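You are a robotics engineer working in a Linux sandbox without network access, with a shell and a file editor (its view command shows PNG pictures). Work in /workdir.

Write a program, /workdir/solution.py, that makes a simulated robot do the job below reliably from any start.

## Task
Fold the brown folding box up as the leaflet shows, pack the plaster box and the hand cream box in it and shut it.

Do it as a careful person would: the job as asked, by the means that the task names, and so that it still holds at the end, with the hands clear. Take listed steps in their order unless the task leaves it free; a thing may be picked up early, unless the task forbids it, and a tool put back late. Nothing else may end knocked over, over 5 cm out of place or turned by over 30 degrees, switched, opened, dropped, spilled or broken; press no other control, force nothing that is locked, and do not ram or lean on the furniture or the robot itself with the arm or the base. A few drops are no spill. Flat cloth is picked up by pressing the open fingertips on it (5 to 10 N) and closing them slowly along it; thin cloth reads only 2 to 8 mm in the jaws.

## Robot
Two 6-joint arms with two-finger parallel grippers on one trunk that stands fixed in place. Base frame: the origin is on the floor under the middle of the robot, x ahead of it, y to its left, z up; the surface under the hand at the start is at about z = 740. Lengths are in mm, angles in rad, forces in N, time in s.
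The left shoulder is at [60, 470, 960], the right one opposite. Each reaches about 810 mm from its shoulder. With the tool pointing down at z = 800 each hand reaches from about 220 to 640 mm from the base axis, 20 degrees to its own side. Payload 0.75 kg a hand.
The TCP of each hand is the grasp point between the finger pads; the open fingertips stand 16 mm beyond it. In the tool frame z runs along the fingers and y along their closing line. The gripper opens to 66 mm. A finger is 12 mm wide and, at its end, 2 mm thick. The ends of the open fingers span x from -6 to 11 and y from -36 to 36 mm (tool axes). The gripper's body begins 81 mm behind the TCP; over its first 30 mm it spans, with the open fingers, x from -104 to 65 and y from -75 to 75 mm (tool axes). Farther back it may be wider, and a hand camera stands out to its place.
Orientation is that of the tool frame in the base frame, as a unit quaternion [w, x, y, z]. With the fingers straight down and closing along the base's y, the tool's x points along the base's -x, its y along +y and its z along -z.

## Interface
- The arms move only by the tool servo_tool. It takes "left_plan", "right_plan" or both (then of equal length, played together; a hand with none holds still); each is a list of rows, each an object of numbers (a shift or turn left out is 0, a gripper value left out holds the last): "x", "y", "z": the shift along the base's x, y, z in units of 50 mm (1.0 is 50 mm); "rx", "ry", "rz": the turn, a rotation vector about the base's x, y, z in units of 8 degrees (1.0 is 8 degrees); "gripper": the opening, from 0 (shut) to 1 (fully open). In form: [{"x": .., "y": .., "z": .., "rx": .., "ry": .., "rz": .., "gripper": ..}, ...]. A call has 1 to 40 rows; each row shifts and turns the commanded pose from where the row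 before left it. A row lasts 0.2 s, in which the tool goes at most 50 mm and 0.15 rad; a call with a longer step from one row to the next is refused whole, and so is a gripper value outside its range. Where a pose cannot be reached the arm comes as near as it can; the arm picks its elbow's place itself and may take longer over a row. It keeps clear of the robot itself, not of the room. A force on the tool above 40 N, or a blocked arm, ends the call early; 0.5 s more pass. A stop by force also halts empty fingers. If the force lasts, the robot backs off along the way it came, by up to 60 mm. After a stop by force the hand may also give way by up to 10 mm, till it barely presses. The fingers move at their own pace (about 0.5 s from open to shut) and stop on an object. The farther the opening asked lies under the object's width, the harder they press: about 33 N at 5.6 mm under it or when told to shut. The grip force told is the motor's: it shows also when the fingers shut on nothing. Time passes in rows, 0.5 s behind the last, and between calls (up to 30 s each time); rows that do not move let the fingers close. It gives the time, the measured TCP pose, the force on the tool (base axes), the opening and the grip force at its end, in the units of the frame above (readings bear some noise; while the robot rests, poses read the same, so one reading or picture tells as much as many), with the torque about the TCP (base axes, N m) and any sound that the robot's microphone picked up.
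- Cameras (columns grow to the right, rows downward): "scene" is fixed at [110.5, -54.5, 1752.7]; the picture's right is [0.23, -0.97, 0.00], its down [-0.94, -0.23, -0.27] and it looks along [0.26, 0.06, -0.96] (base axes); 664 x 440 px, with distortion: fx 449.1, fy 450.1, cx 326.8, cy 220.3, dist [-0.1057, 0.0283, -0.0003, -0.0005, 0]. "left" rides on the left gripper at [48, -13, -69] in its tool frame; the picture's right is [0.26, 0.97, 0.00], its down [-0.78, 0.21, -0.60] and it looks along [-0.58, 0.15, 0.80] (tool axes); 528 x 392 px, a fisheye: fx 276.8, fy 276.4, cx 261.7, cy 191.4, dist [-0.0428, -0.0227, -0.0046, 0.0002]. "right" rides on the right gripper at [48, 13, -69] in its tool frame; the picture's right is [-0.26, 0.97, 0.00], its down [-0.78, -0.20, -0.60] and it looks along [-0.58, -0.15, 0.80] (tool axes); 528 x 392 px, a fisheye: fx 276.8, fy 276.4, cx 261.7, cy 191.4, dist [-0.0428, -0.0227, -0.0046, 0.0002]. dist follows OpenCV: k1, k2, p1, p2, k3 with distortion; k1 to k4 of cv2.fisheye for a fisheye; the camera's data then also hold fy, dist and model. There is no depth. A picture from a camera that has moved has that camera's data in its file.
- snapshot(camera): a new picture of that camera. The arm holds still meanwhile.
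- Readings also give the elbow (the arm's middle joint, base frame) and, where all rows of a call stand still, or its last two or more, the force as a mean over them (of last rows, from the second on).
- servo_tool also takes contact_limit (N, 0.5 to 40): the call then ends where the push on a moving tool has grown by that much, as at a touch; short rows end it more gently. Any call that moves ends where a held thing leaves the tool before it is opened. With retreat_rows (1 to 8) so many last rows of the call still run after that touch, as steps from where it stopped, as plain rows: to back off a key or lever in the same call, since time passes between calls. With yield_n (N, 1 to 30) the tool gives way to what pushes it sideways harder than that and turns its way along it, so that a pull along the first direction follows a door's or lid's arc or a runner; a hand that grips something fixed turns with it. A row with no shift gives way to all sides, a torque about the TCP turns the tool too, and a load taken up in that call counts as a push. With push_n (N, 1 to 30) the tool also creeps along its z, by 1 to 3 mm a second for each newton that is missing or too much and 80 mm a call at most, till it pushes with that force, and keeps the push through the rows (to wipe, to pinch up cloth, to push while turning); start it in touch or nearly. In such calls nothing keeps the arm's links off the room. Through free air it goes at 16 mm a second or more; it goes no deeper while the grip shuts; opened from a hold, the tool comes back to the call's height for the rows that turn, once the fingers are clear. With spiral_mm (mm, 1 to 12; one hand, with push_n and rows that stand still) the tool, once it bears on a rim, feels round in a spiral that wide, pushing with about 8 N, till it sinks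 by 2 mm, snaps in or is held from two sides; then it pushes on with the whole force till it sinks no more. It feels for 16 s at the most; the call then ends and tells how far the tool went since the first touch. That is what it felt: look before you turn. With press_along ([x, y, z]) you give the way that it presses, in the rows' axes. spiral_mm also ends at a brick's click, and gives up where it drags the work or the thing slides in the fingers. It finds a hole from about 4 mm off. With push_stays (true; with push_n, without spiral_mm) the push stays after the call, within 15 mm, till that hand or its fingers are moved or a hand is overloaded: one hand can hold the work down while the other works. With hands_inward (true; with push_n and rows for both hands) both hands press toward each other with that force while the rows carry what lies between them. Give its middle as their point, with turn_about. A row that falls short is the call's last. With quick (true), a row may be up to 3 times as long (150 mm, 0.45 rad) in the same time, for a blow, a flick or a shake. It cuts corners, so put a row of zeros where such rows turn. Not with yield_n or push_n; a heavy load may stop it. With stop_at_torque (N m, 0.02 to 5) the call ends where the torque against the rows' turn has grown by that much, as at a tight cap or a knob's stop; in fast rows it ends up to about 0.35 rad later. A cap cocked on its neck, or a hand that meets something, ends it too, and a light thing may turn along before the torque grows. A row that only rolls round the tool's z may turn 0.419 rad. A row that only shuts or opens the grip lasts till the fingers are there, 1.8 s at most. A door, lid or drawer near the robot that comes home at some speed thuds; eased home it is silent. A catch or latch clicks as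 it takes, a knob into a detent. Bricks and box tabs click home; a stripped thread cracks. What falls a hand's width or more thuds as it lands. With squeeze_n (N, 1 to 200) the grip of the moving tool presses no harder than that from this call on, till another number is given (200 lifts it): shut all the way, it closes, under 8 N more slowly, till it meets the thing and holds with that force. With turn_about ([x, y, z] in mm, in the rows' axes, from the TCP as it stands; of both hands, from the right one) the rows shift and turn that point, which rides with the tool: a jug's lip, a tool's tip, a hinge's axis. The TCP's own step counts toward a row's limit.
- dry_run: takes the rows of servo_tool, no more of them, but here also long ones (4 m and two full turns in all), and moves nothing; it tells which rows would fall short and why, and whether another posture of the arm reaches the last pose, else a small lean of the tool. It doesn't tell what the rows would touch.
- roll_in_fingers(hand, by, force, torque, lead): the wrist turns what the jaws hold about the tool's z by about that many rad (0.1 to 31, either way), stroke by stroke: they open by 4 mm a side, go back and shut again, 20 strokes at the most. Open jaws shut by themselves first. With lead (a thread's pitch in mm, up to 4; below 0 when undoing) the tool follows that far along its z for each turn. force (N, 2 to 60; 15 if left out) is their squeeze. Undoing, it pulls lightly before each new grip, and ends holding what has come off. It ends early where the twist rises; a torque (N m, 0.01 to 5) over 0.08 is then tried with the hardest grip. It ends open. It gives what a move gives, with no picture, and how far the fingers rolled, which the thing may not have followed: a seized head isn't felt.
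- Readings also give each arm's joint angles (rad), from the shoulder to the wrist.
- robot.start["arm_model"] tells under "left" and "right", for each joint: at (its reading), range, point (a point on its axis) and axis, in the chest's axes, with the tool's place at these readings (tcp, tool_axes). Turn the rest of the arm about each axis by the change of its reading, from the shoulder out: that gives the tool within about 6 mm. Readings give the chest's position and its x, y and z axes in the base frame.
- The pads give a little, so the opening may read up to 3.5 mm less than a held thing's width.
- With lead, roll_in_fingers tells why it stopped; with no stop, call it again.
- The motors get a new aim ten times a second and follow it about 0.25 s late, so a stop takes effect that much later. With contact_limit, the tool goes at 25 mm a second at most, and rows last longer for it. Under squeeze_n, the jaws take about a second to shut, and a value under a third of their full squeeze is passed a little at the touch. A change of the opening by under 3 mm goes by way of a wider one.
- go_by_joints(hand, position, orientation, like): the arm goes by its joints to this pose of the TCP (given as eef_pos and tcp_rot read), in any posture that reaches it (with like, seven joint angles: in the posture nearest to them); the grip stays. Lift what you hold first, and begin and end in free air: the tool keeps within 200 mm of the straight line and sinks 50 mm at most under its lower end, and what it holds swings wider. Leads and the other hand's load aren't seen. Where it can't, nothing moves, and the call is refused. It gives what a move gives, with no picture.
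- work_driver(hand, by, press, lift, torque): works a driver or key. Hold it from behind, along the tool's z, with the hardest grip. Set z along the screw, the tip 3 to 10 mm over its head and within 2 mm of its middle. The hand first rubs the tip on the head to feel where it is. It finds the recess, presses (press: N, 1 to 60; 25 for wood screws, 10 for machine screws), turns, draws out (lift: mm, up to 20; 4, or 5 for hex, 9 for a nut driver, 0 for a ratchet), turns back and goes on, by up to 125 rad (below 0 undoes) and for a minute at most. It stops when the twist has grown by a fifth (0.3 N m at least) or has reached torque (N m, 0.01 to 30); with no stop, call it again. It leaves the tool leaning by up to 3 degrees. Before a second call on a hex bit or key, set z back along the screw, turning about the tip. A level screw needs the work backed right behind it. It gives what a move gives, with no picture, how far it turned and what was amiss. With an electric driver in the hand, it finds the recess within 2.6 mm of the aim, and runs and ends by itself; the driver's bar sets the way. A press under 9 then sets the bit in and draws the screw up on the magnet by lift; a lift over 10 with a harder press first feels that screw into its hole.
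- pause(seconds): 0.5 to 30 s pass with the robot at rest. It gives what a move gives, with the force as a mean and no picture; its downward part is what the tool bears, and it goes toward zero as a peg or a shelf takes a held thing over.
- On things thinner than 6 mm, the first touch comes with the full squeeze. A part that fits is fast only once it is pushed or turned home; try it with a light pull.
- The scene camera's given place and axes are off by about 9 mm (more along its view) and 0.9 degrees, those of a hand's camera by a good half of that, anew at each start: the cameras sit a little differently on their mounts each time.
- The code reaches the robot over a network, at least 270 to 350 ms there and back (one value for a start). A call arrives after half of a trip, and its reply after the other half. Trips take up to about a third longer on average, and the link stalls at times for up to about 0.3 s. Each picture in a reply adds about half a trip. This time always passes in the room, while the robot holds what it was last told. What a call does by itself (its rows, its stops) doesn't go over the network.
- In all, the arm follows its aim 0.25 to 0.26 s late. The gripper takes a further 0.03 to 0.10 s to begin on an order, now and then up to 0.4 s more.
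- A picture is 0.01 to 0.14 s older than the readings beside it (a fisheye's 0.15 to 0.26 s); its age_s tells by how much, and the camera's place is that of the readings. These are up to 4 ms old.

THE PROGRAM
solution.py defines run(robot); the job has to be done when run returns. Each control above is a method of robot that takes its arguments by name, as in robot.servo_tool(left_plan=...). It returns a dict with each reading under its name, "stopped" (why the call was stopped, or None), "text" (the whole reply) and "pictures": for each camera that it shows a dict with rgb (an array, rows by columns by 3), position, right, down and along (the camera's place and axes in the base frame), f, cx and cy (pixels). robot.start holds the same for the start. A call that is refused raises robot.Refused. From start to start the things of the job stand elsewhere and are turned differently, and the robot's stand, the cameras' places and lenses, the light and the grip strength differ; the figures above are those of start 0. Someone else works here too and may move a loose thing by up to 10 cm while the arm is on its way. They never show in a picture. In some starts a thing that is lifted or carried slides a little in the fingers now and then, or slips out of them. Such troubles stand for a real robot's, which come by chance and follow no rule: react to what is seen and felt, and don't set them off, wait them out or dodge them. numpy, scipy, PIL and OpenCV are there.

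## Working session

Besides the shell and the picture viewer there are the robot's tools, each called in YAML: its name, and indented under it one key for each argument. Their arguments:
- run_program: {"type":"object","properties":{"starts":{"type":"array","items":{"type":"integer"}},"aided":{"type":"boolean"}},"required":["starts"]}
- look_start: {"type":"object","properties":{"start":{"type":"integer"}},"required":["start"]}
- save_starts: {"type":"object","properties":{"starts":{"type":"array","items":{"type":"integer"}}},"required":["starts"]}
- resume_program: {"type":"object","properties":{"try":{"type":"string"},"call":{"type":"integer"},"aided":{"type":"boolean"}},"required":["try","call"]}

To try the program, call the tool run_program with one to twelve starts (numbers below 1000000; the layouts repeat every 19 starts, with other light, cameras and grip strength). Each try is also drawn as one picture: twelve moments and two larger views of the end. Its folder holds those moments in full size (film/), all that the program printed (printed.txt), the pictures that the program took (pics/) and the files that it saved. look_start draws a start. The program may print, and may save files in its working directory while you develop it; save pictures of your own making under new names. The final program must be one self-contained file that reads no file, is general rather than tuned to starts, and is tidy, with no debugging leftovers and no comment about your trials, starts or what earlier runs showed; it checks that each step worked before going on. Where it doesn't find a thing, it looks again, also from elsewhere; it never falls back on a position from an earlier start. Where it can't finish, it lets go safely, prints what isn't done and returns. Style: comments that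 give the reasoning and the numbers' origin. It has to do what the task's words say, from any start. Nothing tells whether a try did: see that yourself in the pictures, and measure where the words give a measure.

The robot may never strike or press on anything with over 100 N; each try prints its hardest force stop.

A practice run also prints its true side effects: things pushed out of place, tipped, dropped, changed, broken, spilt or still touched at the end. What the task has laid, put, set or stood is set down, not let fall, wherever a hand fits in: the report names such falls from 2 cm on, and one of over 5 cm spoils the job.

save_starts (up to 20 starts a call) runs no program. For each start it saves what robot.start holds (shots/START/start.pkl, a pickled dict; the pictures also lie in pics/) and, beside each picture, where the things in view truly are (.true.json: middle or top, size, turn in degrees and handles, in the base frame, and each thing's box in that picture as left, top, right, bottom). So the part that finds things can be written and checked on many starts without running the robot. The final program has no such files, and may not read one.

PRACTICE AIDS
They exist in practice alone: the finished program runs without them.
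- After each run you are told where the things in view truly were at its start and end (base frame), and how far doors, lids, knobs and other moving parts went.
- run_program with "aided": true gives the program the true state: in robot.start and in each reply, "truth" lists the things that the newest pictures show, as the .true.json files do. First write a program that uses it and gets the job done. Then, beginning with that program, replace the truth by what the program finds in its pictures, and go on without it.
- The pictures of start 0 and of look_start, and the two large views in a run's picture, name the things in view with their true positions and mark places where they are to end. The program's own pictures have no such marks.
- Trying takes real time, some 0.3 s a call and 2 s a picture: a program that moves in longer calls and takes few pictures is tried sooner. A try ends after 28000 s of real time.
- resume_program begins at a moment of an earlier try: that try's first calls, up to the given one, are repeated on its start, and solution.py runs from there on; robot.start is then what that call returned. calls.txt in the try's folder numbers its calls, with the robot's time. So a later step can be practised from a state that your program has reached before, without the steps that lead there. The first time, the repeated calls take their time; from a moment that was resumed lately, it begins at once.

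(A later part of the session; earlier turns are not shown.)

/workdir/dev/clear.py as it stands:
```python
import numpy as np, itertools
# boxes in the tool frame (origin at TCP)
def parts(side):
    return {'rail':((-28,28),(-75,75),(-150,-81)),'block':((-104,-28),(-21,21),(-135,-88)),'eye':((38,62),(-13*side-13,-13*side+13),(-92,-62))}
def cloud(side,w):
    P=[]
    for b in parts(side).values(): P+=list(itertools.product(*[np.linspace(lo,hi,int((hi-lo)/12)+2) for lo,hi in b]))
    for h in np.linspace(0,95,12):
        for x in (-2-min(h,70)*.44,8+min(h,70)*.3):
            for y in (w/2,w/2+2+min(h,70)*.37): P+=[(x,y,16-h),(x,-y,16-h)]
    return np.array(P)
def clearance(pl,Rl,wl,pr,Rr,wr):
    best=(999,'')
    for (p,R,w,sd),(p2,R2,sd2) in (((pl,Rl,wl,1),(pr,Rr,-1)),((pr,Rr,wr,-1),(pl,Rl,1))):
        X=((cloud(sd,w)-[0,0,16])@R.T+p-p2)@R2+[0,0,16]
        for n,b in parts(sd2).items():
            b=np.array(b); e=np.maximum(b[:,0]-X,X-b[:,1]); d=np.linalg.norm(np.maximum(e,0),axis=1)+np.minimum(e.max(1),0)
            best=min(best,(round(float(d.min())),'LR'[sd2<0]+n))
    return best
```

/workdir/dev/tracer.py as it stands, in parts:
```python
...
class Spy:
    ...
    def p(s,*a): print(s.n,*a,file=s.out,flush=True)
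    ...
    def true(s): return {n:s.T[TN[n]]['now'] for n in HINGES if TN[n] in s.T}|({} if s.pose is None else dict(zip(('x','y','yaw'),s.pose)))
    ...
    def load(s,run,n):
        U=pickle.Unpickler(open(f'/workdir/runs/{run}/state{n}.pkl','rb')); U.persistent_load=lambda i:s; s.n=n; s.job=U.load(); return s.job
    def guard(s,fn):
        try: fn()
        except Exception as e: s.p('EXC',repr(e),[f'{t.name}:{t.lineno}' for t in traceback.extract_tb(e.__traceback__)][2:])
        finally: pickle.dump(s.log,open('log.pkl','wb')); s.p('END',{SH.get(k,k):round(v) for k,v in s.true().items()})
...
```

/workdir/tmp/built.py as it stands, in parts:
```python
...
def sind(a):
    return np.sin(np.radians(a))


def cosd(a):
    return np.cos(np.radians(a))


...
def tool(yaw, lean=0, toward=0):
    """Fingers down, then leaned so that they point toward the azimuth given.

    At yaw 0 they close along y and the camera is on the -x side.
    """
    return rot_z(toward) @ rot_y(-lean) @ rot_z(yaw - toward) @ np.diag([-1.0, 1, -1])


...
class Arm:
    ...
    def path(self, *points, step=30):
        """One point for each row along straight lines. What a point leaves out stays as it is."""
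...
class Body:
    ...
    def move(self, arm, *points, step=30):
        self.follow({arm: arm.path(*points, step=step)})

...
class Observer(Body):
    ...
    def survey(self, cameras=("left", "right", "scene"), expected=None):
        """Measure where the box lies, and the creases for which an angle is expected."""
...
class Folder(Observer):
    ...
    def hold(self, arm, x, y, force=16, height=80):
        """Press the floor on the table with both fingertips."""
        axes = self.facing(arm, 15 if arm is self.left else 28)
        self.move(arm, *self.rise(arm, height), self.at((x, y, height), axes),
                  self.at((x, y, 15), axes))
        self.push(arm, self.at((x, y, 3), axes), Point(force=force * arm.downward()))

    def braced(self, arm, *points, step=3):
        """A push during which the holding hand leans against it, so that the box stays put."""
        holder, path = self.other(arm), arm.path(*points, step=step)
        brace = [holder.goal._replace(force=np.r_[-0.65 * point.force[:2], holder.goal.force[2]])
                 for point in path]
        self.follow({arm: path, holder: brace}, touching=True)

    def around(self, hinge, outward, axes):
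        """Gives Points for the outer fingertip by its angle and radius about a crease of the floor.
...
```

```bash
cd /workdir; for s in 1 2 6 10 13; do d=runs/070_start$s; a=$(grep "MARK 6" $d/log.txt | cut -d' ' -f1); echo "## $s"; awk -v a=$a '$1>a && $1<a+75' $d/log.txt | grep -E "pry:10[34]|raise_front:197|roll_front:228|pinch_front|hold_front:256|TROUBLE|stand_by|MARK" | sed 's/ w66//g; s/\[L([^)]*)\] //; s/stopped in row.*/stop/' | cut -c1-150 | head -26; done
```

```text
## 1
215 pry:104 L(0,18,3) e(1,0,1) F(1,6,17) R(-6,-101,73) e(-9,12,-2) F(-3,-4,-1) 
219 raise_front:197 L(0,18,3) e(1,0,1) F(0,-1,19) R(1,-66,100) e(-2,4,3) F(-3,-5,0) w20 
223 TROUBLE Trouble('the front wall is at -4 degrees') ['fold_front:273', 'raise_front:202', 'require:129']
238 pry:104 L(0,18,3) e(0,0,0) F(2,3,19) R(-4,-105,71) e(-7,7,-4) F(-2,-7,1) front=19 top=47 inner=13
242 raise_front:197 L(0,18,2) e(0,1,0) F(2,-3,20) R(2,-67,98) e(-1,3,1) F(-4,-6,1) w20 front=65 top=42 inner=7
255 roll_front:228 R(5,-58,35) e(2,3,8) F(-4,-6,6) w40 top=90 inner=32
256 roll_front:228 R(4,-61,24) e(1,3,5) F(-4,-6,4) w39 front=88 top=97 inner=38 box(383,81,2,0)
257 roll_front:228 R(3,-65,13) e(0,0,3) F(-2,-2,1) w28 inner=60 ! stop
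258 roll_front:228 L(-1,117,128) e(-1,0,0) F(1,0,2) R(4,-65,9) e(1,0,-2) F(0,0,3) w26 g3 inner=62
259 roll_front:228 R(4,-66,9) e(1,2,-2) F(4,6,-3) w21 g13 top=85 inner=80 box(383,85,3,0)
260 roll_front:228 R(4,-69,12) e(1,1,-3) F(4,6,-2) w16 g6 top=74 inner=97
261 roll_front:228 R(3,-70,16) e(0,0,-2) F(4,6,-2) w8.9 g18 inner=106 back=-2 box(382,87,2,2)
262 pinch_front:239 R(3,-70,9) e(0,0,-1) F(-4,-6,2) w8.8 g17 
263 pinch_front:241 R(5,-74,110) e(2,-1,0) F(-1,-1,-2) w26 top=78 inner=101 back=-0 box(382,85,3,0)
269 hold_front:256 R(0,-71,57) e(0,1,0) F(5,3,22) w64 top=81 inner=98 ! heard: click, click
273 == MARK 7 fold and lock the front wall t=455
## 2
197 pry:104 L(0,19,3) e(0,0,1) F(3,2,14) R(-8,-99,72) e(-11,14,-3) F(-4,-4,1) 
201 raise_front:197 L(0,18,3) e(1,0,1) F(-2,2,22) R(0,-67,97) e(-3,3,0) F(-4,-3,-1) w20 
205 TROUBLE Trouble('the front wall is at -4 degrees') ['fold_front:273', 'raise_front:202', 'require:129']
220 pry:104 L(0,17,3) e(0,-1,1) F(1,6,23) R(-5,-106,71) e(-8,7,-4) F(-2,-7,0) front=16 top=51 inner=14
224 raise_front:197 L(0,17,3) e(0,-1,1) F(-1,1,22) R(2,-69,97) e(-1,1,0) F(-3,-6,0) w20 front=62 top=47 inner=10
236 stand_by:62 L(-1,118,126) e(-1,1,-1) F(3,-2,-2) inner=15
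237 roll_front:228 R(6,-60,34) e(3,2,6) F(-5,-7,7) w38 inner=27 box(393,70,4,0)
238 roll_front:228 R(5,-63,22) e(2,1,2) F(3,5,1) w40 inner=41 box(393,66,4,0) ! stop
239 roll_front:228 L(0,117,127) e(0,0,-1) F(-1,2,1) R(3,-63,24) e(0,1,5) F(-4,-6,1) w36 g3 inner=44
240 roll_front:228 R(4,-64,19) e(1,2,8) F(0,-1,2) w30 inner=54 box(392,70,4,0) ! stop
241 roll_front:228 L(1,117,129) e(1,0,2) F(3,-2,-2) R(3,-65,13) e(0,0,2) F(1,3,4) w27 inner=61
242 roll_front:228 R(2,-69,13) e(-1,-1,1) F(3,4,-2) w22 g10 top=88 inner=75 box(391,68,4,0)
243 roll_front:228 R(3,-70,14) e(0,-1,0) F(6,6,-2) w17 g12 top=78 inner=90
244 roll_front:228 R(2,-71,16) e(-1,-1,-2) F(4,5,-2) w11.5 g23 front=90 top=70 inner=106 box(391,70,4,1)
245 pinch_front:236 R(3,-74,10) e(0,1,1) F(0,1,2) w15 box(390,68,4,0)
246 pinch_front:238 R(1,-71,11) e(-2,-1,-3) F(-2,-2,-1) w8.2 g21 inner=109 back=-2 box(388,72,4,1)
247 pinch_front:239 R(2,-70,9) e(-1,0,-1) F(-4,-4,1) w8.2 g20 top=72
248 pinch_front:241 R(3,-75,112) e(0,-2,2) F(-1,-1,-2) w26 g2 front=87 top=68 inner=83 back=2 lid=2 box(392,52,4,15)
249 stand_by:62 R(2,-117,125) e(2,0,-2) F(4,2,-2) front=51 top=56 inner=61 back=0 lid=-0 NFE=88 box(392,69,3,0)
252 TROUBLE Trouble('the front wall is at 53 degrees') ['fold_front:277', 'pinch_front:246', 'require:129']
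## 6
209 pry:104 L(-3,19,3) e(-1,0,0) F(3,-1,5) R(-7,-101,73) e(-10,11,-2) F(-4,-4,1) box(387,72,4,0)
213 raise_front:197 L(-3,19,2) e(-2,0,0) F(0,-2,23) R(2,-66,98) e(-1,4,1) F(-4,-4,0) w20 
217 TROUBLE Trouble('the front wall is at -3 degrees') ['fold_front:273', 'raise_front:202', 'require:129']
232 pry:104 L(-1,18,2) e(-1,-1,0) F(3,1,13) R(-3,-107,72) e(-6,6,-3) F(-2,-6,0) w64 front=17 top=50 inner=13
236 raise_front:197 L(-1,18,2) e(-1,0,0) F(-2,1,24) R(3,-68,98) e(0,2,1) F(-3,-5,1) w20 front=64 top=45 inner=7
249 roll_front:228 R(5,-60,34) e(2,2,7) F(-4,-5,7) w40 inner=24
250 roll_front:228 R(5,-62,26) e(2,2,6) F(5,4,3) w39 inner=37 box(389,70,3,0) ! stop
251 roll_front:228 L(1,117,128) e(1,0,0) F(2,-1,1) R(2,-64,26) e(-1,0,7) F(-3,-4,1) w34 g3 inner=42
252 roll_front:228 R(4,-63,21) e(1,2,11) F(-1,-2,0) w30 inner=52 box(388,73,3,0) ! stop
253 roll_front:228 L(0,117,128) e(0,0,0) F(-2,1,0) R(4,-62,18) e(1,3,8) F(-4,-6,5) w28 g3 inner=56 box(388,75,3,0)
254 roll_front:228 R(4,-66,18) e(1,2,7) F(4,6,1) w22 g10 top=95 inner=66
255 roll_front:228 R(4,-68,19) e(1,1,4) F(1,3,-1) w18 g19 top=85 inner=80
256 roll_front:228 R(3,-69,20) e(0,1,2) F(2,4,0) w16 g33 top=80 inner=87 box(387,73,3,1)
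257 pinch_front:236 R(4,-71,16) e(1,4,8) F(-1,-1,5) w21 g3 top=87 inner=77 box(387,69,3,0)
258 pinch_front:238 R(4,-67,19) e(1,3,5) F(-2,-3,0) w11.0 g21 front=90 top=70 inner=107 box(387,77,3,1)
259 pinch_front:236 R(3,-75,10) e(0,0,2) F(0,0,1) w15 inner=109 box(387,72,3,0)
260 pinch_front:238 R(4,-67,17) e(1,3,3) F(0,0,-2) w8.1 g26 box(386,79,4,2)
261 pinch_front:239 R(1,-68,12) e(-2,2,2) F(-3,-6,1) w8.1 g26 top=72 box(384,78,4,1)
262 pinch_front:241 R(4,-73,110) e(1,0,1) F(1,0,-2) w26 front=88 inner=86 box(388,60,3,15)
263 stand_by:62 R(0,-118,128) e(0,-1,0) F(3,3,0) front=51 top=55 inner=62 NFE=88 box(397,61,-6,0)
266 TROUBLE Trouble('the front wall is at 52 degrees') ['fold_front:277', 'pinch_front:246', 'require:129']
## 10
233 pry:104 L(1,18,4) e(1,0,1) F(3,4,23) R(-6,-101,72) e(-9,12,-3) F(-3,-3,0) 
237 raise_front:197 L(0,18,4) e(1,0,1) F(4,-6,21) R(2,-67,98) e(-1,3,1) F(-3,-3,0) w21 
241 TROUBLE Trouble('the front wall is at -2 degrees') ['fold_front:273', 'raise_front:202', 'require:129']
256 pry:104 L(0,19,4) e(1,0,1) F(-3,7,22) R(-2,-106,72) e(-5,6,-3) F(-1,-7,1) w64 front=17 top=50 inner=15
260 raise_front:197 L(0,19,4) e(1,0,2) F(2,-2,25) R(3,-69,98) e(0,1,1) F(-2,-5,1) w20 front=63 top=45 inner=10
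272 stand_by:62 L(1,118,128) e(1,1,0) F(3,-2,-1) top=97
273 roll_front:228 R(5,-58,35) e(2,3,7) F(-4,-6,6) w40 inner=24 NS=90
274 roll_front:228 R(5,-61,25) e(2,3,5) F(0,-1,4) w40 front=88 inner=38 box(386,73,2,0)
275 roll_front:228 R(4,-65,11) e(1,0,1) F(-1,-1,4) w30 inner=57
276 roll_front:228 R(4,-69,11) e(1,-1,-1) F(4,6,-2) w22 g10 top=87 inner=77
277 roll_front:228 R(3,-71,13) e(0,-1,-1) F(0,0,-2) w17 g10 top=76 inner=94 box(384,73,2,1)
278 roll_front:228 R(2,-72,15) e(-1,-2,-2) F(4,5,-3) w9.6 g22 top=70 inner=108
279 pinch_front:236 R(4,-73,10) e(1,2,1) F(0,1,1) w13 
280 pinch_front:238 R(3,-70,13) e(0,0,-1) F(0,0,-2) w8.8 g18 front=90 box(383,78,2,2)
281 pinch_front:239 R(3,-70,10) e(0,0,0) F(-4,-6,2) w8.8 g18 top=72
282 pinch_front:241 R(5,-73,108) e(2,0,-2) F(0,0,-1) w26 front=88 inner=87 box(386,61,2,15)
283 stand_by:62 R(0,-119,127) e(0,-2,-1) F(3,2,-1) w63 front=51 top=56 inner=61 NFE=88 box(401,70,-11,0)
288 hold_front:256 R(-8,-84,33) e(-8,-12,-24) F(0,-1,3) w63 front=19 top=58 box(400,83,-12,0)
290 hold_front:256 R(-38,-85,33) e(-8,-13,-24) F(1,0,2) w64 front=27 box(401,86,-12,0)
292 hold_front:256 R(21,-83,32) e(-9,-11,-25) F(1,0,2) w63 front=24 box(401,90,-12,0)
292 TROUBLE Trouble('the tabs have not clicked') ['fold_front:278', 'seat_tabs:265']
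## 13
227 pry:104 L(-1,18,3) e(-1,0,1) F(-1,5,29) R(-8,-101,73) e(-11,12,-2) F(-4,-3,1) top=9 inner=-2
231 raise_front:197 L(-1,19,3) e(0,0,1) F(-1,1,25) R(5,-70,101) e(2,0,4) F(-3,-6,1) w20 front=72 top=28 inner=9
243 stand_by:62 L(2,119,129) e(2,2,1) F(3,-2,-2) inner=14
244 roll_front:228 R(5,-60,34) e(2,2,7) F(-4,-5,5) w40 inner=25 box(393,74,3,0)
245 roll_front:228 R(5,-62,24) e(2,2,5) F(2,2,6) w40 inner=39 box(393,71,3,0)
246 roll_front:228 R(3,-66,13) e(0,-1,2) F(1,2,3) w28 g3 inner=60
247 roll_front:228 R(4,-69,12) e(1,-1,0) F(4,4,-2) w22 g13 top=88 inner=75
248 roll_front:228 R(3,-71,13) e(0,-1,-1) F(5,6,-2) w17 g13 top=78 inner=91
249 roll_front:228 R(3,-70,19) e(0,0,1) F(1,1,-3) w12.5 g21 top=70 inner=104 box(392,76,2,2)
250 pinch_front:236 R(3,-72,10) e(0,3,2) F(1,1,2) w17 box(393,75,2,0)
251 pinch_front:238 R(2,-70,13) e(-1,0,-1) F(-2,-2,0) w8.7 g20 inner=108 box(392,78,2,1)
252 pinch_front:239 R(3,-71,10) e(0,-1,0) F(-3,-5,0) w8.7 g19 top=72
253 pinch_front:241 R(5,-75,115) e(2,-2,5) F(5,6,-1) w32 front=51 top=56 inner=60 NFE=88 FFE=88 box(394,70,2,0)
257 TROUBLE Trouble('the front wall is at 52 degrees') ['fold_front:277', 'pinch_front:246', 'require:129']
275 roll_front:228 R(6,-59,37) e(3,3,10) F(-5,-7,9) w41 g8 front=81 top=30 inner=98 box(395,72,2,0)
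276 roll_front:228 R(3,-63,21) e(0,1,1) F(3,3,7) w45 g23 front=74 top=23 ! stop
277 roll_front:228 L(0,117,128) e(0,0,0) F(-2,1,1) R(4,-62,21) e(1,2,1) F(-5,-6,2) w44 g22 inner=100
278 roll_front:228 R(4,-62,20) e(1,4,10) F(-3,-2,10) w45 g23 top=21
279 roll_front:228 R(4,-64,20) e(1,4,9) F(4,6,3) w44 g26 top=16 inner=105 box(395,69,2,1)
280 roll_front:228 R(4,-66,20) e(1,3,6) F(5,6,1) w43 g25 box(396,67,2,2)
281 roll_front:228 R(3,-69,20) e(0,1,3) F(4,5,-1) w43 g25 box(395,63,2,1)
282 pinch_front:236 R(3,-73,10) e(0,2,2) F(-1,0,1) w47 front=51 top=34 inner=61 box(394,78,2,0)
283 pinch_front:238 R(3,-64,26) e(0,6,12) F(-2,-1,0) w4.2 g11 front=78 top=2 inner=19 NBE=87 FBE=88 box(399,86,0,2)
284 pinch_front:239 R(4,-65,25) e(1,5,15) F(-4,-5,12) w4.3 g11 
285 pinch_front:241 R(3,-71,109) e(0,2,-1) F(-1,0,-2) w26 front=51 top=24 inner=42 NFE=88 box(396,95,1,0)
289 TROUBLE Trouble('the front wall is at 79 degrees') ['fold_front:277', 'pinch_front:246', 'require:129']
```

```bash
cd /workdir; cat > solution.py <<'EOF'
import sys; sys.path[:0]=['/workdir/dev']
from tracer import *
def run(robot):
    spy=Spy(robot)
    def show(tag):
        r=spy.pause(seconds=0.5); spy.snapshot(camera='scene'); t=spy.true(); f,a,b=t['front wall'],t['wall top'],t['inner wall']
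        y=-53*cosd(f)-7*cosd(f+a)-53*cosd(f+a+b); z=1.5+53*sind(f)+7*sind(f+a)+53*sind(f+a+b)
        spy.p(tag,f,a,b,f'tab y{y:.2f} z{z:.2f}',r['right_width'],r['right_gripper_force'],r['right_contact_force'])
    def go():
        show('start')
        for n in (14,10,7,5,3,2,1):
            spy.servo_tool(right_plan=[{'gripper':0.0},{},{},{}],squeeze_n=n); show(n)
    spy.guard(go)
EOF
```

```text
(no output)
```

resume_program:
  try: "070_start10"
  call: 281
  aided: true

```text
start 10: the program ran to its end; ended at 726 s after 23 calls; force stops 0; side effects: order box front is still touched; order box inner is still touched; picture: runs/071_start10/film.png
truly, at the start (base frame, mm): brown folding box middle [427.0, 254.0, 741.0], turned -21.0 degrees; plaster box middle [455.0, -29.0, 751.0], turned 104.0 degrees; brown folding box inside top [427.0, 255.0, 743.0], turned -21.0 degrees; hand cream box middle [352.0, -82.0, 753.0], turned 105.0 degrees; brown folding box inner wall middle [369.0, 102.0, 741.0], turned to -0.0 degrees (shut 90.0, open 0.0); brown folding box left side middle [321.0, 294.0, 741.0], turned to -0.0 degrees (shut 90.0, open 0.0); yellow-taped parcel middle [338.0, -235.0, 761.0], turned -93.0 degrees; brown folding box left front ear middle [285.0, 198.0, 741.0], turned to -0.0 degrees (shut 90.0, open 0.0); brown folding box wall top middle [379.0, 129.0, 741.0], turned to -0.0 degrees (shut 90.0, open 0.0); brown folding box front wall middle [390.0, 157.0, 741.0], turned to -0.0 degrees (shut 90.0, open 0.0); brown folding box left back ear middle [357.0, 390.0, 741.0], turned to 0.0 degrees (shut 90.0, open 0.0); brown folding box back wall middle [463.0, 350.0, 741.0], turned to -0.0 degrees (shut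 90.0, open 0.0); brown folding box right front ear middle [496.0, 117.0, 741.0], turned to -0.0 degrees (shut 90.0, open 0.0); orange-taped parcel middle [338.0, -328.0, 766.0], turned -87.0 degrees; brown folding box right side middle [532.0, 213.0, 741.0], turned to -0.0 degrees (shut 90.0, open 0.0); brown folding box left lid wing middle [404.0, 481.0, 741.0], turned to 0.0 degrees (shut 90.0, open 0.0)
truly, at the end (base frame, mm): brown folding box middle [384.0, 77.0, 743.0], turned 2.0 degrees; plaster box middle [445.0, -175.0, 751.0], turned 15.0 degrees; brown folding box inside top [384.0, 79.0, 744.0], turned 2.0 degrees; hand cream box middle [561.0, -136.0, 753.0], turned 76.0 degrees; brown folding box front wall middle [386.0, 0.0, 768.0], turned to 89.9 degrees (shut 90.0, open 0.0); brown folding box inner wall middle [386.0, 6.0, 770.0], turned to 107.2 degrees (shut 90.0, open 0.0); brown folding box wall top middle [386.0, 3.0, 796.0], turned to 73.0 degrees (shut 90.0, open 0.0); brown folding box right front ear middle [443.0, 5.0, 768.0], turned to 89.6 degrees (shut 90.0, open 0.0); brown folding box left front ear middle [329.0, 1.0, 768.0], turned to 89.6 degrees (shut 90.0, open 0.0); brown folding box right side middle [470.0, 79.0, 770.0], turned to 90.2 degrees (shut 90.0, open 0.0); brown folding box left side middle [297.0, 74.0, 770.0], turned to 90.2 degrees (shut 90.0, open 0.0); brown folding box left back ear middle [324.0, 150.0, 771.0], turned to 86.3 degrees (shut 90.0, open 0.0); brown folding box right back ear middle [439.0, 152.0, 771.0], turned to 88.7 degrees (shut 90.0, open 0.0); brown folding box back wall middle [381.0, 180.0, 744.0], turned to -1.3 degrees (shut 90.0, open 0.0); brown folding box lid middle [378.0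, 278.0, 744.0], turned to -0.3 degrees (shut 90.0, open 0.0); brown folding box left lid wing middle [275.0, 278.0, 744.0], turned to 0.2 degrees (shut 90.0, open 0.0)
truly, parts that move: brown folding box inner wall turns from 90 (shut) to 0 (open) degrees: -0 at the start, -1.1 to 108.8 on the way, 107.2 at the end; brown folding box left side turns from 90 (shut) to 0 (open) degrees: -0 at the start, -0 to 160.1 on the way, 90.2 at the end; brown folding box left front ear turns from 90 (shut) to 0 (open) degrees: -0 at the start, -75.8 to 149.4 on the way, 89.6 at the end; brown folding box wall top turns from 90 (shut) to 0 (open) degrees: -0 at the start, -0.1 to 97.5 on the way, 73 at the end; brown folding box front wall turns from 90 (shut) to 0 (open) degrees: -0 at the start, -0 to 90.5 on the way, 89.9 at the end; brown folding box left back ear turns from 90 (shut) to 0 (open) degrees: 0 at the start, -68.5 to 149.2 on the way, 86.3 at the end; brown folding box back wall turns from 90 (shut) to 0 (open) degrees: -0 at the start, -1.3 to 0.7 on the way, -1.3 at the end; brown folding box right front ear turns from 90 (shut) to 0 (open) degrees: -0 at the start, -75.7 to 149.7 on the way, 89.6 at the end
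```

```bash
cd /workdir; dev/lg
```

```text
## /workdir/runs/071_start10
1  front=90 top=72 inner=108 NS=90 NFE=90 NBE=86 FS=90 FFE=90 FBE=89 box(384,78,2,1) cream(561,-136,13,76,0) plaster(445,-175,11,15,0)
2 start 89.9 72.2 108.0 tab y6.48 z3.65 8.4 18.8 [-0.9, -1.7, 1.8]
5 14 89.9 72.3 107.8 tab y6.57 z3.64 8.4 18.2 [-1.0, -2.0, 3.9]
8 10 89.9 72.4 107.8 tab y6.48 z3.63 8.4 18.2 [0.0, -1.7, 4.2]
11 7 89.9 72.5 107.6 tab y6.58 z3.62 8.4 18.6 [-0.7, -1.6, 4.3]
14 5 89.9 72.6 107.5 tab y6.58 z3.60 8.4 18.4 [-0.4, -1.7, 4.6]
17 3 89.9 72.7 107.4 tab y6.59 z3.59 8.4 18.2 [-0.2, -0.3, 3.4]
20 2 89.9 72.9 107.3 tab y6.50 z3.57 8.4 18.2 [0.0, -0.5, 5.0]
23 1 89.9 73.0 107.2 tab y6.51 z3.56 8.4 18.1 [-0.3, -0.2, 4.6]
23 END {'front': 90, 'top': 73, 'inner': 107, 'back': -1, 'lid': 0, 'NS': 90, 'NFE': 90, 'NBE': 86, 'NW': 0, 'FS': 90, 'FFE': 90, 'FBE': 89, 'x': 384, 'y': 78, 'yaw': 2}
```

```bash
cd /workdir; cat > dev/probe.py <<'EOF'
from tracer import *
def show(spy,tag):
    r=spy.last; t=spy.true(); f,a,b=t['front wall'],t['wall top'],t['inner wall']
    y=-53*cosd(f)-7*cosd(f+a)-53*cosd(f+a+b); z=1.5+53*sind(f)+7*sind(f+a)+53*sind(f+a+b)
    spy.p('     ',tag,f,a,b,f'tab y{y:.2f} z{z:.2f}',r['right_width'],r['right_gripper_force'],r['right_contact_force'][2],r['right_eef_pos'][2],spy.T['box']['tilt'])
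EOF
cat > solution.py <<'EOF'
import sys; sys.path[:0]=['/workdir/dev']
from probe import *
def run(robot):
    spy=Spy(robot)
    def go():
        spy.pause(seconds=0.5); show(spy,'start')
        for n in range(8):
            spy.servo_tool(right_plan=[{'z':-0.08,'x':0.01,'y':0.014},{}]); show(spy,n)
            if spy.last['right_contact_force'][2]>28: break
        for n in range(3):
            spy.pause(seconds=3); show(spy,'wait')
    spy.guard(go)
EOF
```

```text
(no output)
```

resume_program:
  try: "070_start10"
  call: 281
  aided: true

```text
start 10: the program ran to its end; ended at 723 s after 12 calls; force stops 0; side effects: order box front is still touched; order box inner is still touched; picture: runs/072_start10/film.png
truly, at the start (base frame, mm): brown folding box middle [427.0, 254.0, 741.0], turned -21.0 degrees; plaster box middle [455.0, -29.0, 751.0], turned 104.0 degrees; brown folding box inside top [427.0, 255.0, 743.0], turned -21.0 degrees; hand cream box middle [352.0, -82.0, 753.0], turned 105.0 degrees; brown folding box inner wall middle [369.0, 102.0, 741.0], turned to -0.0 degrees (shut 90.0, open 0.0); brown folding box left side middle [321.0, 294.0, 741.0], turned to -0.0 degrees (shut 90.0, open 0.0); yellow-taped parcel middle [338.0, -235.0, 761.0], turned -93.0 degrees; brown folding box left front ear middle [285.0, 198.0, 741.0], turned to -0.0 degrees (shut 90.0, open 0.0); brown folding box wall top middle [379.0, 129.0, 741.0], turned to -0.0 degrees (shut 90.0, open 0.0); brown folding box front wall middle [390.0, 157.0, 741.0], turned to -0.0 degrees (shut 90.0, open 0.0); brown folding box left back ear middle [357.0, 390.0, 741.0], turned to 0.0 degrees (shut 90.0, open 0.0); brown folding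 box back wall middle [463.0, 350.0, 741.0], turned to -0.0 degrees (shut 90.0, open 0.0); brown folding box right front ear middle [496.0, 117.0, 741.0], turned to -0.0 degrees (shut 90.0, open 0.0); orange-taped parcel middle [338.0, -328.0, 766.0], turned -87.0 degrees; brown folding box right side middle [532.0, 213.0, 741.0], turned to -0.0 degrees (shut 90.0, open 0.0); brown folding box left lid wing middle [404.0, 481.0, 741.0], turned to 0.0 degrees (shut 90.0, open 0.0)
truly, at the end (base frame, mm): brown folding box middle [393.0, 92.0, 743.0], turned 2.0 degrees; plaster box middle [445.0, -175.0, 751.0], turned 15.0 degrees; brown folding box inside top [393.0, 94.0, 745.0], turned 2.0 degrees; hand cream box middle [561.0, -136.0, 753.0], turned 76.0 degrees; brown folding box front wall middle [396.0, 15.0, 768.0], turned to 89.7 degrees (shut 90.0, open 0.0); brown folding box inner wall middle [396.0, 21.0, 770.0], turned to 100.2 degrees (shut 90.0, open 0.0); brown folding box wall top middle [396.0, 17.0, 795.0], turned to 80.2 degrees (shut 90.0, open 0.0); brown folding box right front ear middle [453.0, 20.0, 768.0], turned to 89.6 degrees (shut 90.0, open 0.0); brown folding box left front ear middle [339.0, 16.0, 768.0], turned to 89.6 degrees (shut 90.0, open 0.0); brown folding box right side middle [480.0, 94.0, 770.0], turned to 90.2 degrees (shut 90.0, open 0.0); brown folding box left side middle [307.0, 89.0, 770.0], turned to 90.2 degrees (shut 90.0, open 0.0); brown folding box left back ear middle [334.0, 165.0, 771.0], turned to 86.3 degrees (shut 90.0, open 0.0); brown folding box right back ear middle [448.0, 167.0, 771.0], turned to 88.7 degrees (shut 90.0, open 0.0); brown folding box back wall middle [390.0, 195.0, 745.0], turned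 to -1.3 degrees (shut 90.0, open 0.0); brown folding box lid middle [387.0, 293.0, 745.0], turned to -0.3 degrees (shut 90.0, open 0.0); brown folding box left lid wing middle [285.0, 293.0, 745.0], turned to 0.2 degrees (shut 90.0, open 0.0)
truly, parts that move: brown folding box inner wall turns from 90 (shut) to 0 (open) degrees: -0 at the start, -0 to 108.3 on the way, 100.2 at the end; brown folding box left side turns from 90 (shut) to 0 (open) degrees: -0 at the start, -0 to 90.2 on the way, 90.2 at the end; brown folding box left front ear turns from 90 (shut) to 0 (open) degrees: -0 at the start, -0 to 89.6 on the way, 89.6 at the end; brown folding box wall top turns from 90 (shut) to 0 (open) degrees: -0 at the start, -0 to 80.2 on the way, 80.2 at the end; brown folding box front wall turns from 90 (shut) to 0 (open) degrees: -0 at the start, -0 to 89.9 on the way, 89.7 at the end; brown folding box left back ear turns from 90 (shut) to 0 (open) degrees: 0 at the start, 0 to 86.3 on the way, 86.3 at the end; brown folding box back wall turns from 90 (shut) to 0 (open) degrees: -0 at the start, -1.3 to -0 on the way, -1.3 at the end; brown folding box right front ear turns from 90 (shut) to 0 (open) degrees: -0 at the start, -0 to 89.6 on the way, 89.6 at the end
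```

```bash
cd /workdir; dev/lg
```

```text
## /workdir/runs/072_start10
1  front=90 top=72 inner=108 NS=90 NFE=90 NBE=86 FS=90 FFE=90 FBE=89 box(384,78,2,1) cream(561,-136,13,76,0) plaster(445,-175,11,15,0)
1       start 89.9 72.2 108.0 tab y6.48 z3.65 8.4 18.8 1.8 764.5 1
2       0 89.9 72.2 107.9 tab y6.57 z3.65 8.4 18.8 5.4 764.4 1
3  box(385,82,2,1)
3       1 89.9 72.3 107.9 tab y6.48 z3.64 8.4 18.3 8.8 764.3 1
4       2 89.9 72.4 107.7 tab y6.58 z3.63 8.4 18.6 12.4 764.2 1
5  box(388,85,2,1)
5       3 89.9 72.8 107.3 tab y6.59 z3.58 8.4 18.5 13.9 764.1 1
6  top=74
6       4 89.8 73.8 106.5 tab y6.44 z3.48 8.5 19.0 17.2 764.0 1
7  top=75 inner=105 box(390,89,2,1)
7       5 89.8 75.4 104.9 tab y6.49 z3.29 8.5 18.4 19.1 763.8 1
8  top=77 inner=103
8       6 89.7 77.1 103.2 tab y6.54 z3.10 8.9 18.8 20.3 763.6 1
9  top=80 inner=101 box(392,92,2,1)
9       7 89.7 79.7 100.7 tab y6.51 z2.79 8.9 18.5 23.4 763.2 1
10   ! heard: click, click
10       wait 89.7 80.2 100.2 tab y6.52 z2.73 8.9 18.8 22.3 763.2 1
11       wait 89.7 80.2 100.2 tab y6.52 z2.73 8.9 19.2 22.7 763.2 1
12       wait 89.7 80.2 100.2 tab y6.52 z2.73 8.9 18.4 22.9 763.3 1
12 END {'front': 90, 'top': 80, 'inner': 100, 'back': -1, 'lid': 0, 'NS': 90, 'NFE': 90, 'NBE': 86, 'NW': 0, 'FS': 90, 'FFE': 90, 'FBE': 89, 'x': 393, 'y': 94, 'yaw': 2}
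```

```bash
cd /workdir; A=203 B=236 W=150 dev/lg 070_start6 'let_go' | head -40; for s in 1 2 10 13; do grep -E "pry:10[12]" runs/070_start$s/log.txt | tail -4 | sed 's/ w66//g' | cut -c1-120; done
```

```text
## /workdir/runs/070_start6
203 hold:71 L(-3,19,14) e(-3,1,0) F(0,-1,1) 
204 hold:73 L(2,17,2) e(2,-1,0) F(2,-3,22) 
206    see err [-5.2 -3.2  0.1] 96/96 149/152
207 pry:101 [L(3,-3,22)] R(2,-158,13) e(-1,1,0) F(0,0,1) 
208 pry:102 L(-1,19,2) e(1,0,0) F(2,6,9) R(3,-152,3) e(0,2,0) F(-2,-11,6) 
209 pry:104 L(-3,19,3) e(-1,0,0) F(3,-1,5) R(-7,-101,73) e(-10,11,-2) F(-4,-4,1) box(387,72,4,0)
211 pry:107 L(-3,19,2) e(-2,0,0) F(-1,-3,21) R(3,-135,81) e(0,0,-2) F(2,3,0) 
212 raise_front:196 L(-3,19,2) e(-2,0,0) F(-5,1,20) R(4,-187,5) e(1,0,-3) F(4,2,-2) w20 
213 raise_front:197 L(-3,19,2) e(-2,0,0) F(0,-2,23) R(2,-66,98) e(-1,4,1) F(-4,-4,0) w20 
214 raise_front:199 [L(1,-3,21)] 
216    see err [-5.  -2.2  0.2] front -3/1~3 top 9/-1~6 48/49 129/131
217 raise_front:201 [L(1,-2,20)] R(5,-135,131) e(2,-1,0) F(-1,-1,-2) w20 
217 TROUBLE Trouble('the front wall is at -3 degrees') ['fold_front:273', 'raise_front:202', 'require:129']
225    see err [-5.2 -2.4  0. ] front 1/1~2 top -1/-1~7 inner 1/-0~8 119/119 103/103 173/177
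226 hold:71 L(-2,20,13) e(-2,2,-1) F(1,-1,2) 
227 hold:73 L(0,17,2) e(0,-1,0) F(3,1,23) 
229    see err [-5.4 -2.6  0.3] 92/93 157/161
230 pry:101 [L(2,-1,24)] R(2,-159,12) e(-1,0,-1) F(1,1,1) w64 
231 pry:102 L(-1,18,2) e(-1,-1,0) F(-1,8,17) R(3,-154,3) e(0,0,0) F(-3,-17,2) g7 
232 pry:104 L(-1,18,2) e(-1,-1,0) F(3,1,13) R(-3,-107,72) e(-6,6,-3) F(-2,-6,0) w64 front=17 top=50 inner=13
233 pry:106 [L(4,0,12)] 
234 pry:107 L(-1,19,2) e(-1,0,0) F(3,-6,22) R(3,-136,80) e(0,-2,-2) F(4,3,-1) w64 front=3 top=25 inner=-0
235 raise_front:196 L(-1,19,2) e(-1,0,0) F(1,-2,20) R(3,-186,7) e(0,0,0) F(2,4,-1) w20 front=-0 top=12 inner=-4
236 raise_front:197 L(-1,18,2) e(-1,0,0) F(-2,1,24) R(3,-68,98) e(0,2,1) F(-3,-5,1) w20 front=64 top=45 inner=7
Trying to fold and lock the front wall: the front wall is at 52 degrees.
Trying to fold and lock the front wall: the tabs have not clicked.
Trying to fold and lock the front wall: the front wall is at 52 degrees.
213 pry:101 [L(1,-2,24)] R(1,-159,18) e(-2,1,4) F(1,1,0) 
214 pry:102 L(0,18,3) e(1,0,1) F(-2,9,14) R(1,-151,2) e(-2,2,-2) F(-1,-13,1) box(383,82,2,0)
236 pry:101 [L(2,0,22)] R(1,-158,14) e(-2,1,1) F(1,1,1) 
237 pry:102 L(0,18,3) e(0,0,1) F(-1,8,14) R(0,-152,2) e(-3,2,-1) F(-5,-15,1) 
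195 pry:101 [L(2,-3,23)] R(-1,-160,14) e(-4,0,1) F(2,1,0) 
196 pry:102 L(0,18,3) e(1,-1,1) F(0,9,17) R(2,-154,4) e(-1,0,1) F(-5,-17,3) 
218 pry:101 [L(-2,2,22)] R(2,-158,12) e(-1,1,-1) F(2,1,1) 
219 pry:102 L(0,17,3) e(0,-1,1) F(-1,11,19) R(2,-154,4) e(-1,-1,1) F(-5,-15,4) 
254 pry:101 [L(-1,0,24)] R(2,-160,12) e(-1,-1,-1) F(0,0,1) w63 
255 pry:102 L(0,19,4) e(1,1,1) F(-2,10,15) R(3,-153,3) e(0,0,0) F(-3,-15,5) g7 
340 pry:101 [L(1,1,22)] R(1,-160,12) e(-2,-1,-1) F(1,-3,2) w64 front=1 top=69 inner=66
341 pry:102 L(0,17,4) e(0,0,1) F(-2,9,16) R(1,-141,9) e(-2,13,5) F(-1,-4,3) w65 top=87 inner=86
135 pry:101 L(110,32,15) e(-2,1,2) F(1,-1,1) w64 [R(6,8,26)] 
136 pry:102 L(106,30,4) e(0,-1,0) F(19,1,1) g5 R(-19,2,5) e(2,1,3) F(-11,0,22) 
225 pry:101 [L(2,-1,23)] R(1,-160,13) e(-2,0,0) F(1,1,1) 
226 pry:102 L(-1,19,3) e(-1,0,1) F(-3,10,20) R(2,-153,4) e(-1,1,0) F(-3,-16,4) 
```

```bash
cd /workdir; cat > solution.py <<'EOF'
import sys; sys.path[:0]=['/workdir/dev']
from probe import *
def run(robot):
    spy=Spy(robot)
    def go():
        s=spy.load('070_start6',202); arm=s.right
        s.hold(s.left,0,15); s.survey(("right","scene"))
        point = s.around((0, -HALF_Y), (0, -1), tool(0)); width=110; press,pull=9,3
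        s.move(arm, point(0, width + 6, lift=80), point(0, width + 6, lift=10))
        s.braced(arm, point(0, width + 6), point(0, width + 6, 0, -3), point(0, width, 4, -3), point(0, width, press, -3))
        for a in np.linspace(4,46,8):
            s.braced(arm,point(a,110-a*a/200,press,pull),step=7); t=spy.true(); spy.p('    ',round(a),t['front wall'],t['wall top'],t['inner wall'],spy.T['box']['tilt'])
    spy.guard(go)
EOF
```

```text
(no output)
```

resume_program:
  try: "070_start6"
  call: 202
  aided: true

```text
start 6: the program ran to its end; ended at 562 s after 14 calls; force stops 0; side effects: order box is still touched; picture: runs/073_start6/film.png
truly, at the start (base frame, mm): brown folding box middle [412.0, 75.0, 741.0], turned 28.0 degrees; plaster box middle [567.0, -120.0, 751.0], turned -144.0 degrees; brown folding box inside top [412.0, 77.0, 743.0], turned 28.0 degrees; hand cream box middle [478.0, -262.0, 753.0], turned 107.0 degrees; brown folding box left front ear middle [360.0, -68.0, 741.0], turned to -0.0 degrees (shut 90.0, open 0.0); brown folding box back wall middle [364.0, 167.0, 741.0], turned to -0.0 degrees (shut 90.0, open 0.0); brown folding box left back ear middle [265.0, 113.0, 741.0], turned to 0.0 degrees (shut 90.0, open 0.0); yellow-taped parcel middle [338.0, -385.0, 761.0], turned -93.0 degrees; brown folding box inner wall middle [488.0, -68.0, 741.0], turned to -0.0 degrees (shut 90.0, open 0.0); brown folding box lid middle [319.0, 253.0, 741.0], turned to -0.0 degrees (shut 90.0, open 0.0); brown folding box left lid wing middle [227.0, 209.0, 741.0], turned to 0.0 degrees (shut 90.0, open 0.0); brown folding box wall top middle [475.0, -42.0, 741.0], turned to -0.0 degrees (shut 90.0, open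 0.0); brown folding box left side middle [312.0, 23.0, 741.0], turned to -0.0 degrees (shut 90.0, open 0.0); brown folding box front wall middle [461.0, -16.0, 741.0], turned to -0.0 degrees (shut 90.0, open 0.0); brown folding box right back ear middle [465.0, 219.0, 741.0], turned to 0.0 degrees (shut 90.0, open 0.0); brown folding box right lid wing middle [408.0, 304.0, 741.0], turned to 0.0 degrees (shut 90.0, open 0.0)
truly, at the end (base frame, mm): brown folding box middle [387.0, 68.0, 741.0], turned 3.0 degrees; plaster box middle [567.0, -120.0, 751.0], turned -144.0 degrees; brown folding box inside top [387.0, 70.0, 743.0], turned 3.0 degrees; hand cream box middle [478.0, -262.0, 753.0], turned 107.0 degrees; brown folding box right back ear middle [440.0, 145.0, 768.0], turned to 89.3 degrees (shut 90.0, open 0.0); brown folding box left back ear middle [325.0, 139.0, 769.0], turned to 87.4 degrees (shut 90.0, open 0.0); brown folding box left front ear middle [334.0, -10.0, 769.0], turned to 86.8 degrees (shut 90.0, open 0.0); brown folding box back wall middle [381.0, 171.0, 741.0], turned to -0.0 degrees (shut 90.0, open 0.0); brown folding box front wall middle [394.0, -35.0, 742.0], turned to 0.8 degrees (shut 90.0, open 0.0); brown folding box right side middle [474.0, 74.0, 768.0], turned to 90.2 degrees (shut 90.0, open 0.0); brown folding box left side middle [300.0, 63.0, 768.0], turned to 88.8 degrees (shut 90.0, open 0.0); brown folding box wall top middle [395.0, -65.0, 742.0], turned to -0.2 degrees (shut 90.0, open 0.0); brown folding box right front ear middle [449.0, -1.0, 768.0], turned to 90.1 degrees (shut 90.0, open 0.0); brown folding box inner wall middle [397.0, -94.0, 743.0], turned to -0.1 degrees (shut 90.0, open 0.0); brown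 folding box lid middle [375.0, 269.0, 741.0], turned to 0.0 degrees (shut 90.0, open 0.0); brown folding box left lid wing middle [273.0, 266.0, 742.0], turned to 0.1 degrees (shut 90.0, open 0.0)
truly, parts that move: brown folding box left front ear turns from 90 (shut) to 0 (open) degrees: -0 at the start, -75.7 to 148.8 on the way, 86.8 at the end; brown folding box back wall turns from 90 (shut) to 0 (open) degrees: -0 at the start, -0 to 0.2 on the way, -0 at the end; brown folding box left back ear turns from 90 (shut) to 0 (open) degrees: 0 at the start, -69.5 to 147.5 on the way, 87.4 at the end; brown folding box inner wall turns from 90 (shut) to 0 (open) degrees: -0 at the start, -0.1 to 12.3 on the way, -0.1 at the end; brown folding box lid turns from 90 (shut) to 0 (open) degrees: -0 at the start, -0.2 to 0.1 on the way, 0 at the end; brown folding box left lid wing turns from 90 (shut) to 0 (open) degrees: 0 at the start, 0 to 0.1 on the way, 0.1 at the end; brown folding box wall top turns from 90 (shut) to 0 (open) degrees: -0 at the start, -0.2 to 12.8 on the way, -0.2 at the end; brown folding box left side turns from 90 (shut) to 0 (open) degrees: -0 at the start, -0 to 160.1 on the way, 88.8 at the end
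```

```bash
cd /workdir; dev/lg
```

```text
## /workdir/runs/073_start6
203 hold:71 L(-2,19,13) e(-2,1,-1) F(1,1,1) NS=89 NFE=87 NBE=88 FS=90 FFE=90 FBE=89 box(388,70,3,0) cream(478,-262,13,107,0) plaster(567,-120,11,-144,0)
204 hold:73 L(1,18,2) e(1,0,0) F(0,0,25) 
206    see err [-5.2 -3.2  0.1] 103/103 179/183
207  [L(0,0,21)] R(1,-159,13) e(-2,1,0) F(0,1,0) 
208  L(1,18,2) e(1,0,0) F(-2,9,14) R(4,-153,3) e(1,0,-1) F(-3,-15,4) 
209  L(0,18,2) e(1,0,0) F(4,5,14) R(4,-153,10) e(1,1,-1) F(-1,-13,-2) front=3
209      4 3.1 0.8 0.4 0
210  L(0,19,2) e(0,1,0) F(5,4,11) R(5,-150,24) e(2,2,2) F(0,-11,0) top=8 inner=7
210      10 3.8 7.5 7.1 0
211  L(0,20,2) e(0,1,0) F(4,6,14) R(5,-145,37) e(2,4,4) F(-1,-12,2) front=6 top=13 inner=12
211      16 5.7 12.8 12.3 0
212  L(0,19,2) e(0,1,0) F(-2,9,19) R(-4,-126,49) e(-7,17,5) F(0,-1,-2) front=1 top=-0 inner=-0
212      22 1.0 -0.2 -0.1 0
213  L(0,18,2) e(0,0,0) F(-4,9,19) R(-5,-119,59) e(-8,18,6) F(-1,0,-1) 
213      28 1.0 -0.2 -0.1 0
214  L(0,18,2) e(0,0,0) F(2,2,14) R(-6,-113,67) e(-9,17,6) F(-2,-3,0) 
214      34 1.0 -0.2 -0.1 0
215  L(0,18,2) e(0,0,0) F(5,-1,8) R(-7,-108,68) e(-10,14,-1) F(-2,-3,1) 
215      40 1.0 -0.2 -0.1 0
216  L(-1,18,3) e(-1,0,1) F(-1,3,1) R(-7,-100,73) e(-10,13,-2) F(-3,-4,0) 
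216      46 0.8 -0.2 -0.1 0
216 END {'front': 1, 'top': 0, 'inner': 0, 'back': 0, 'lid': 0, 'NS': 89, 'NFE': 87, 'NBE': 87, 'NW': 0, 'FS': 90, 'FFE': 90, 'FBE': 89, 'FW': 0, 'x': 387, 'y': 70, 'yaw': 3}
```

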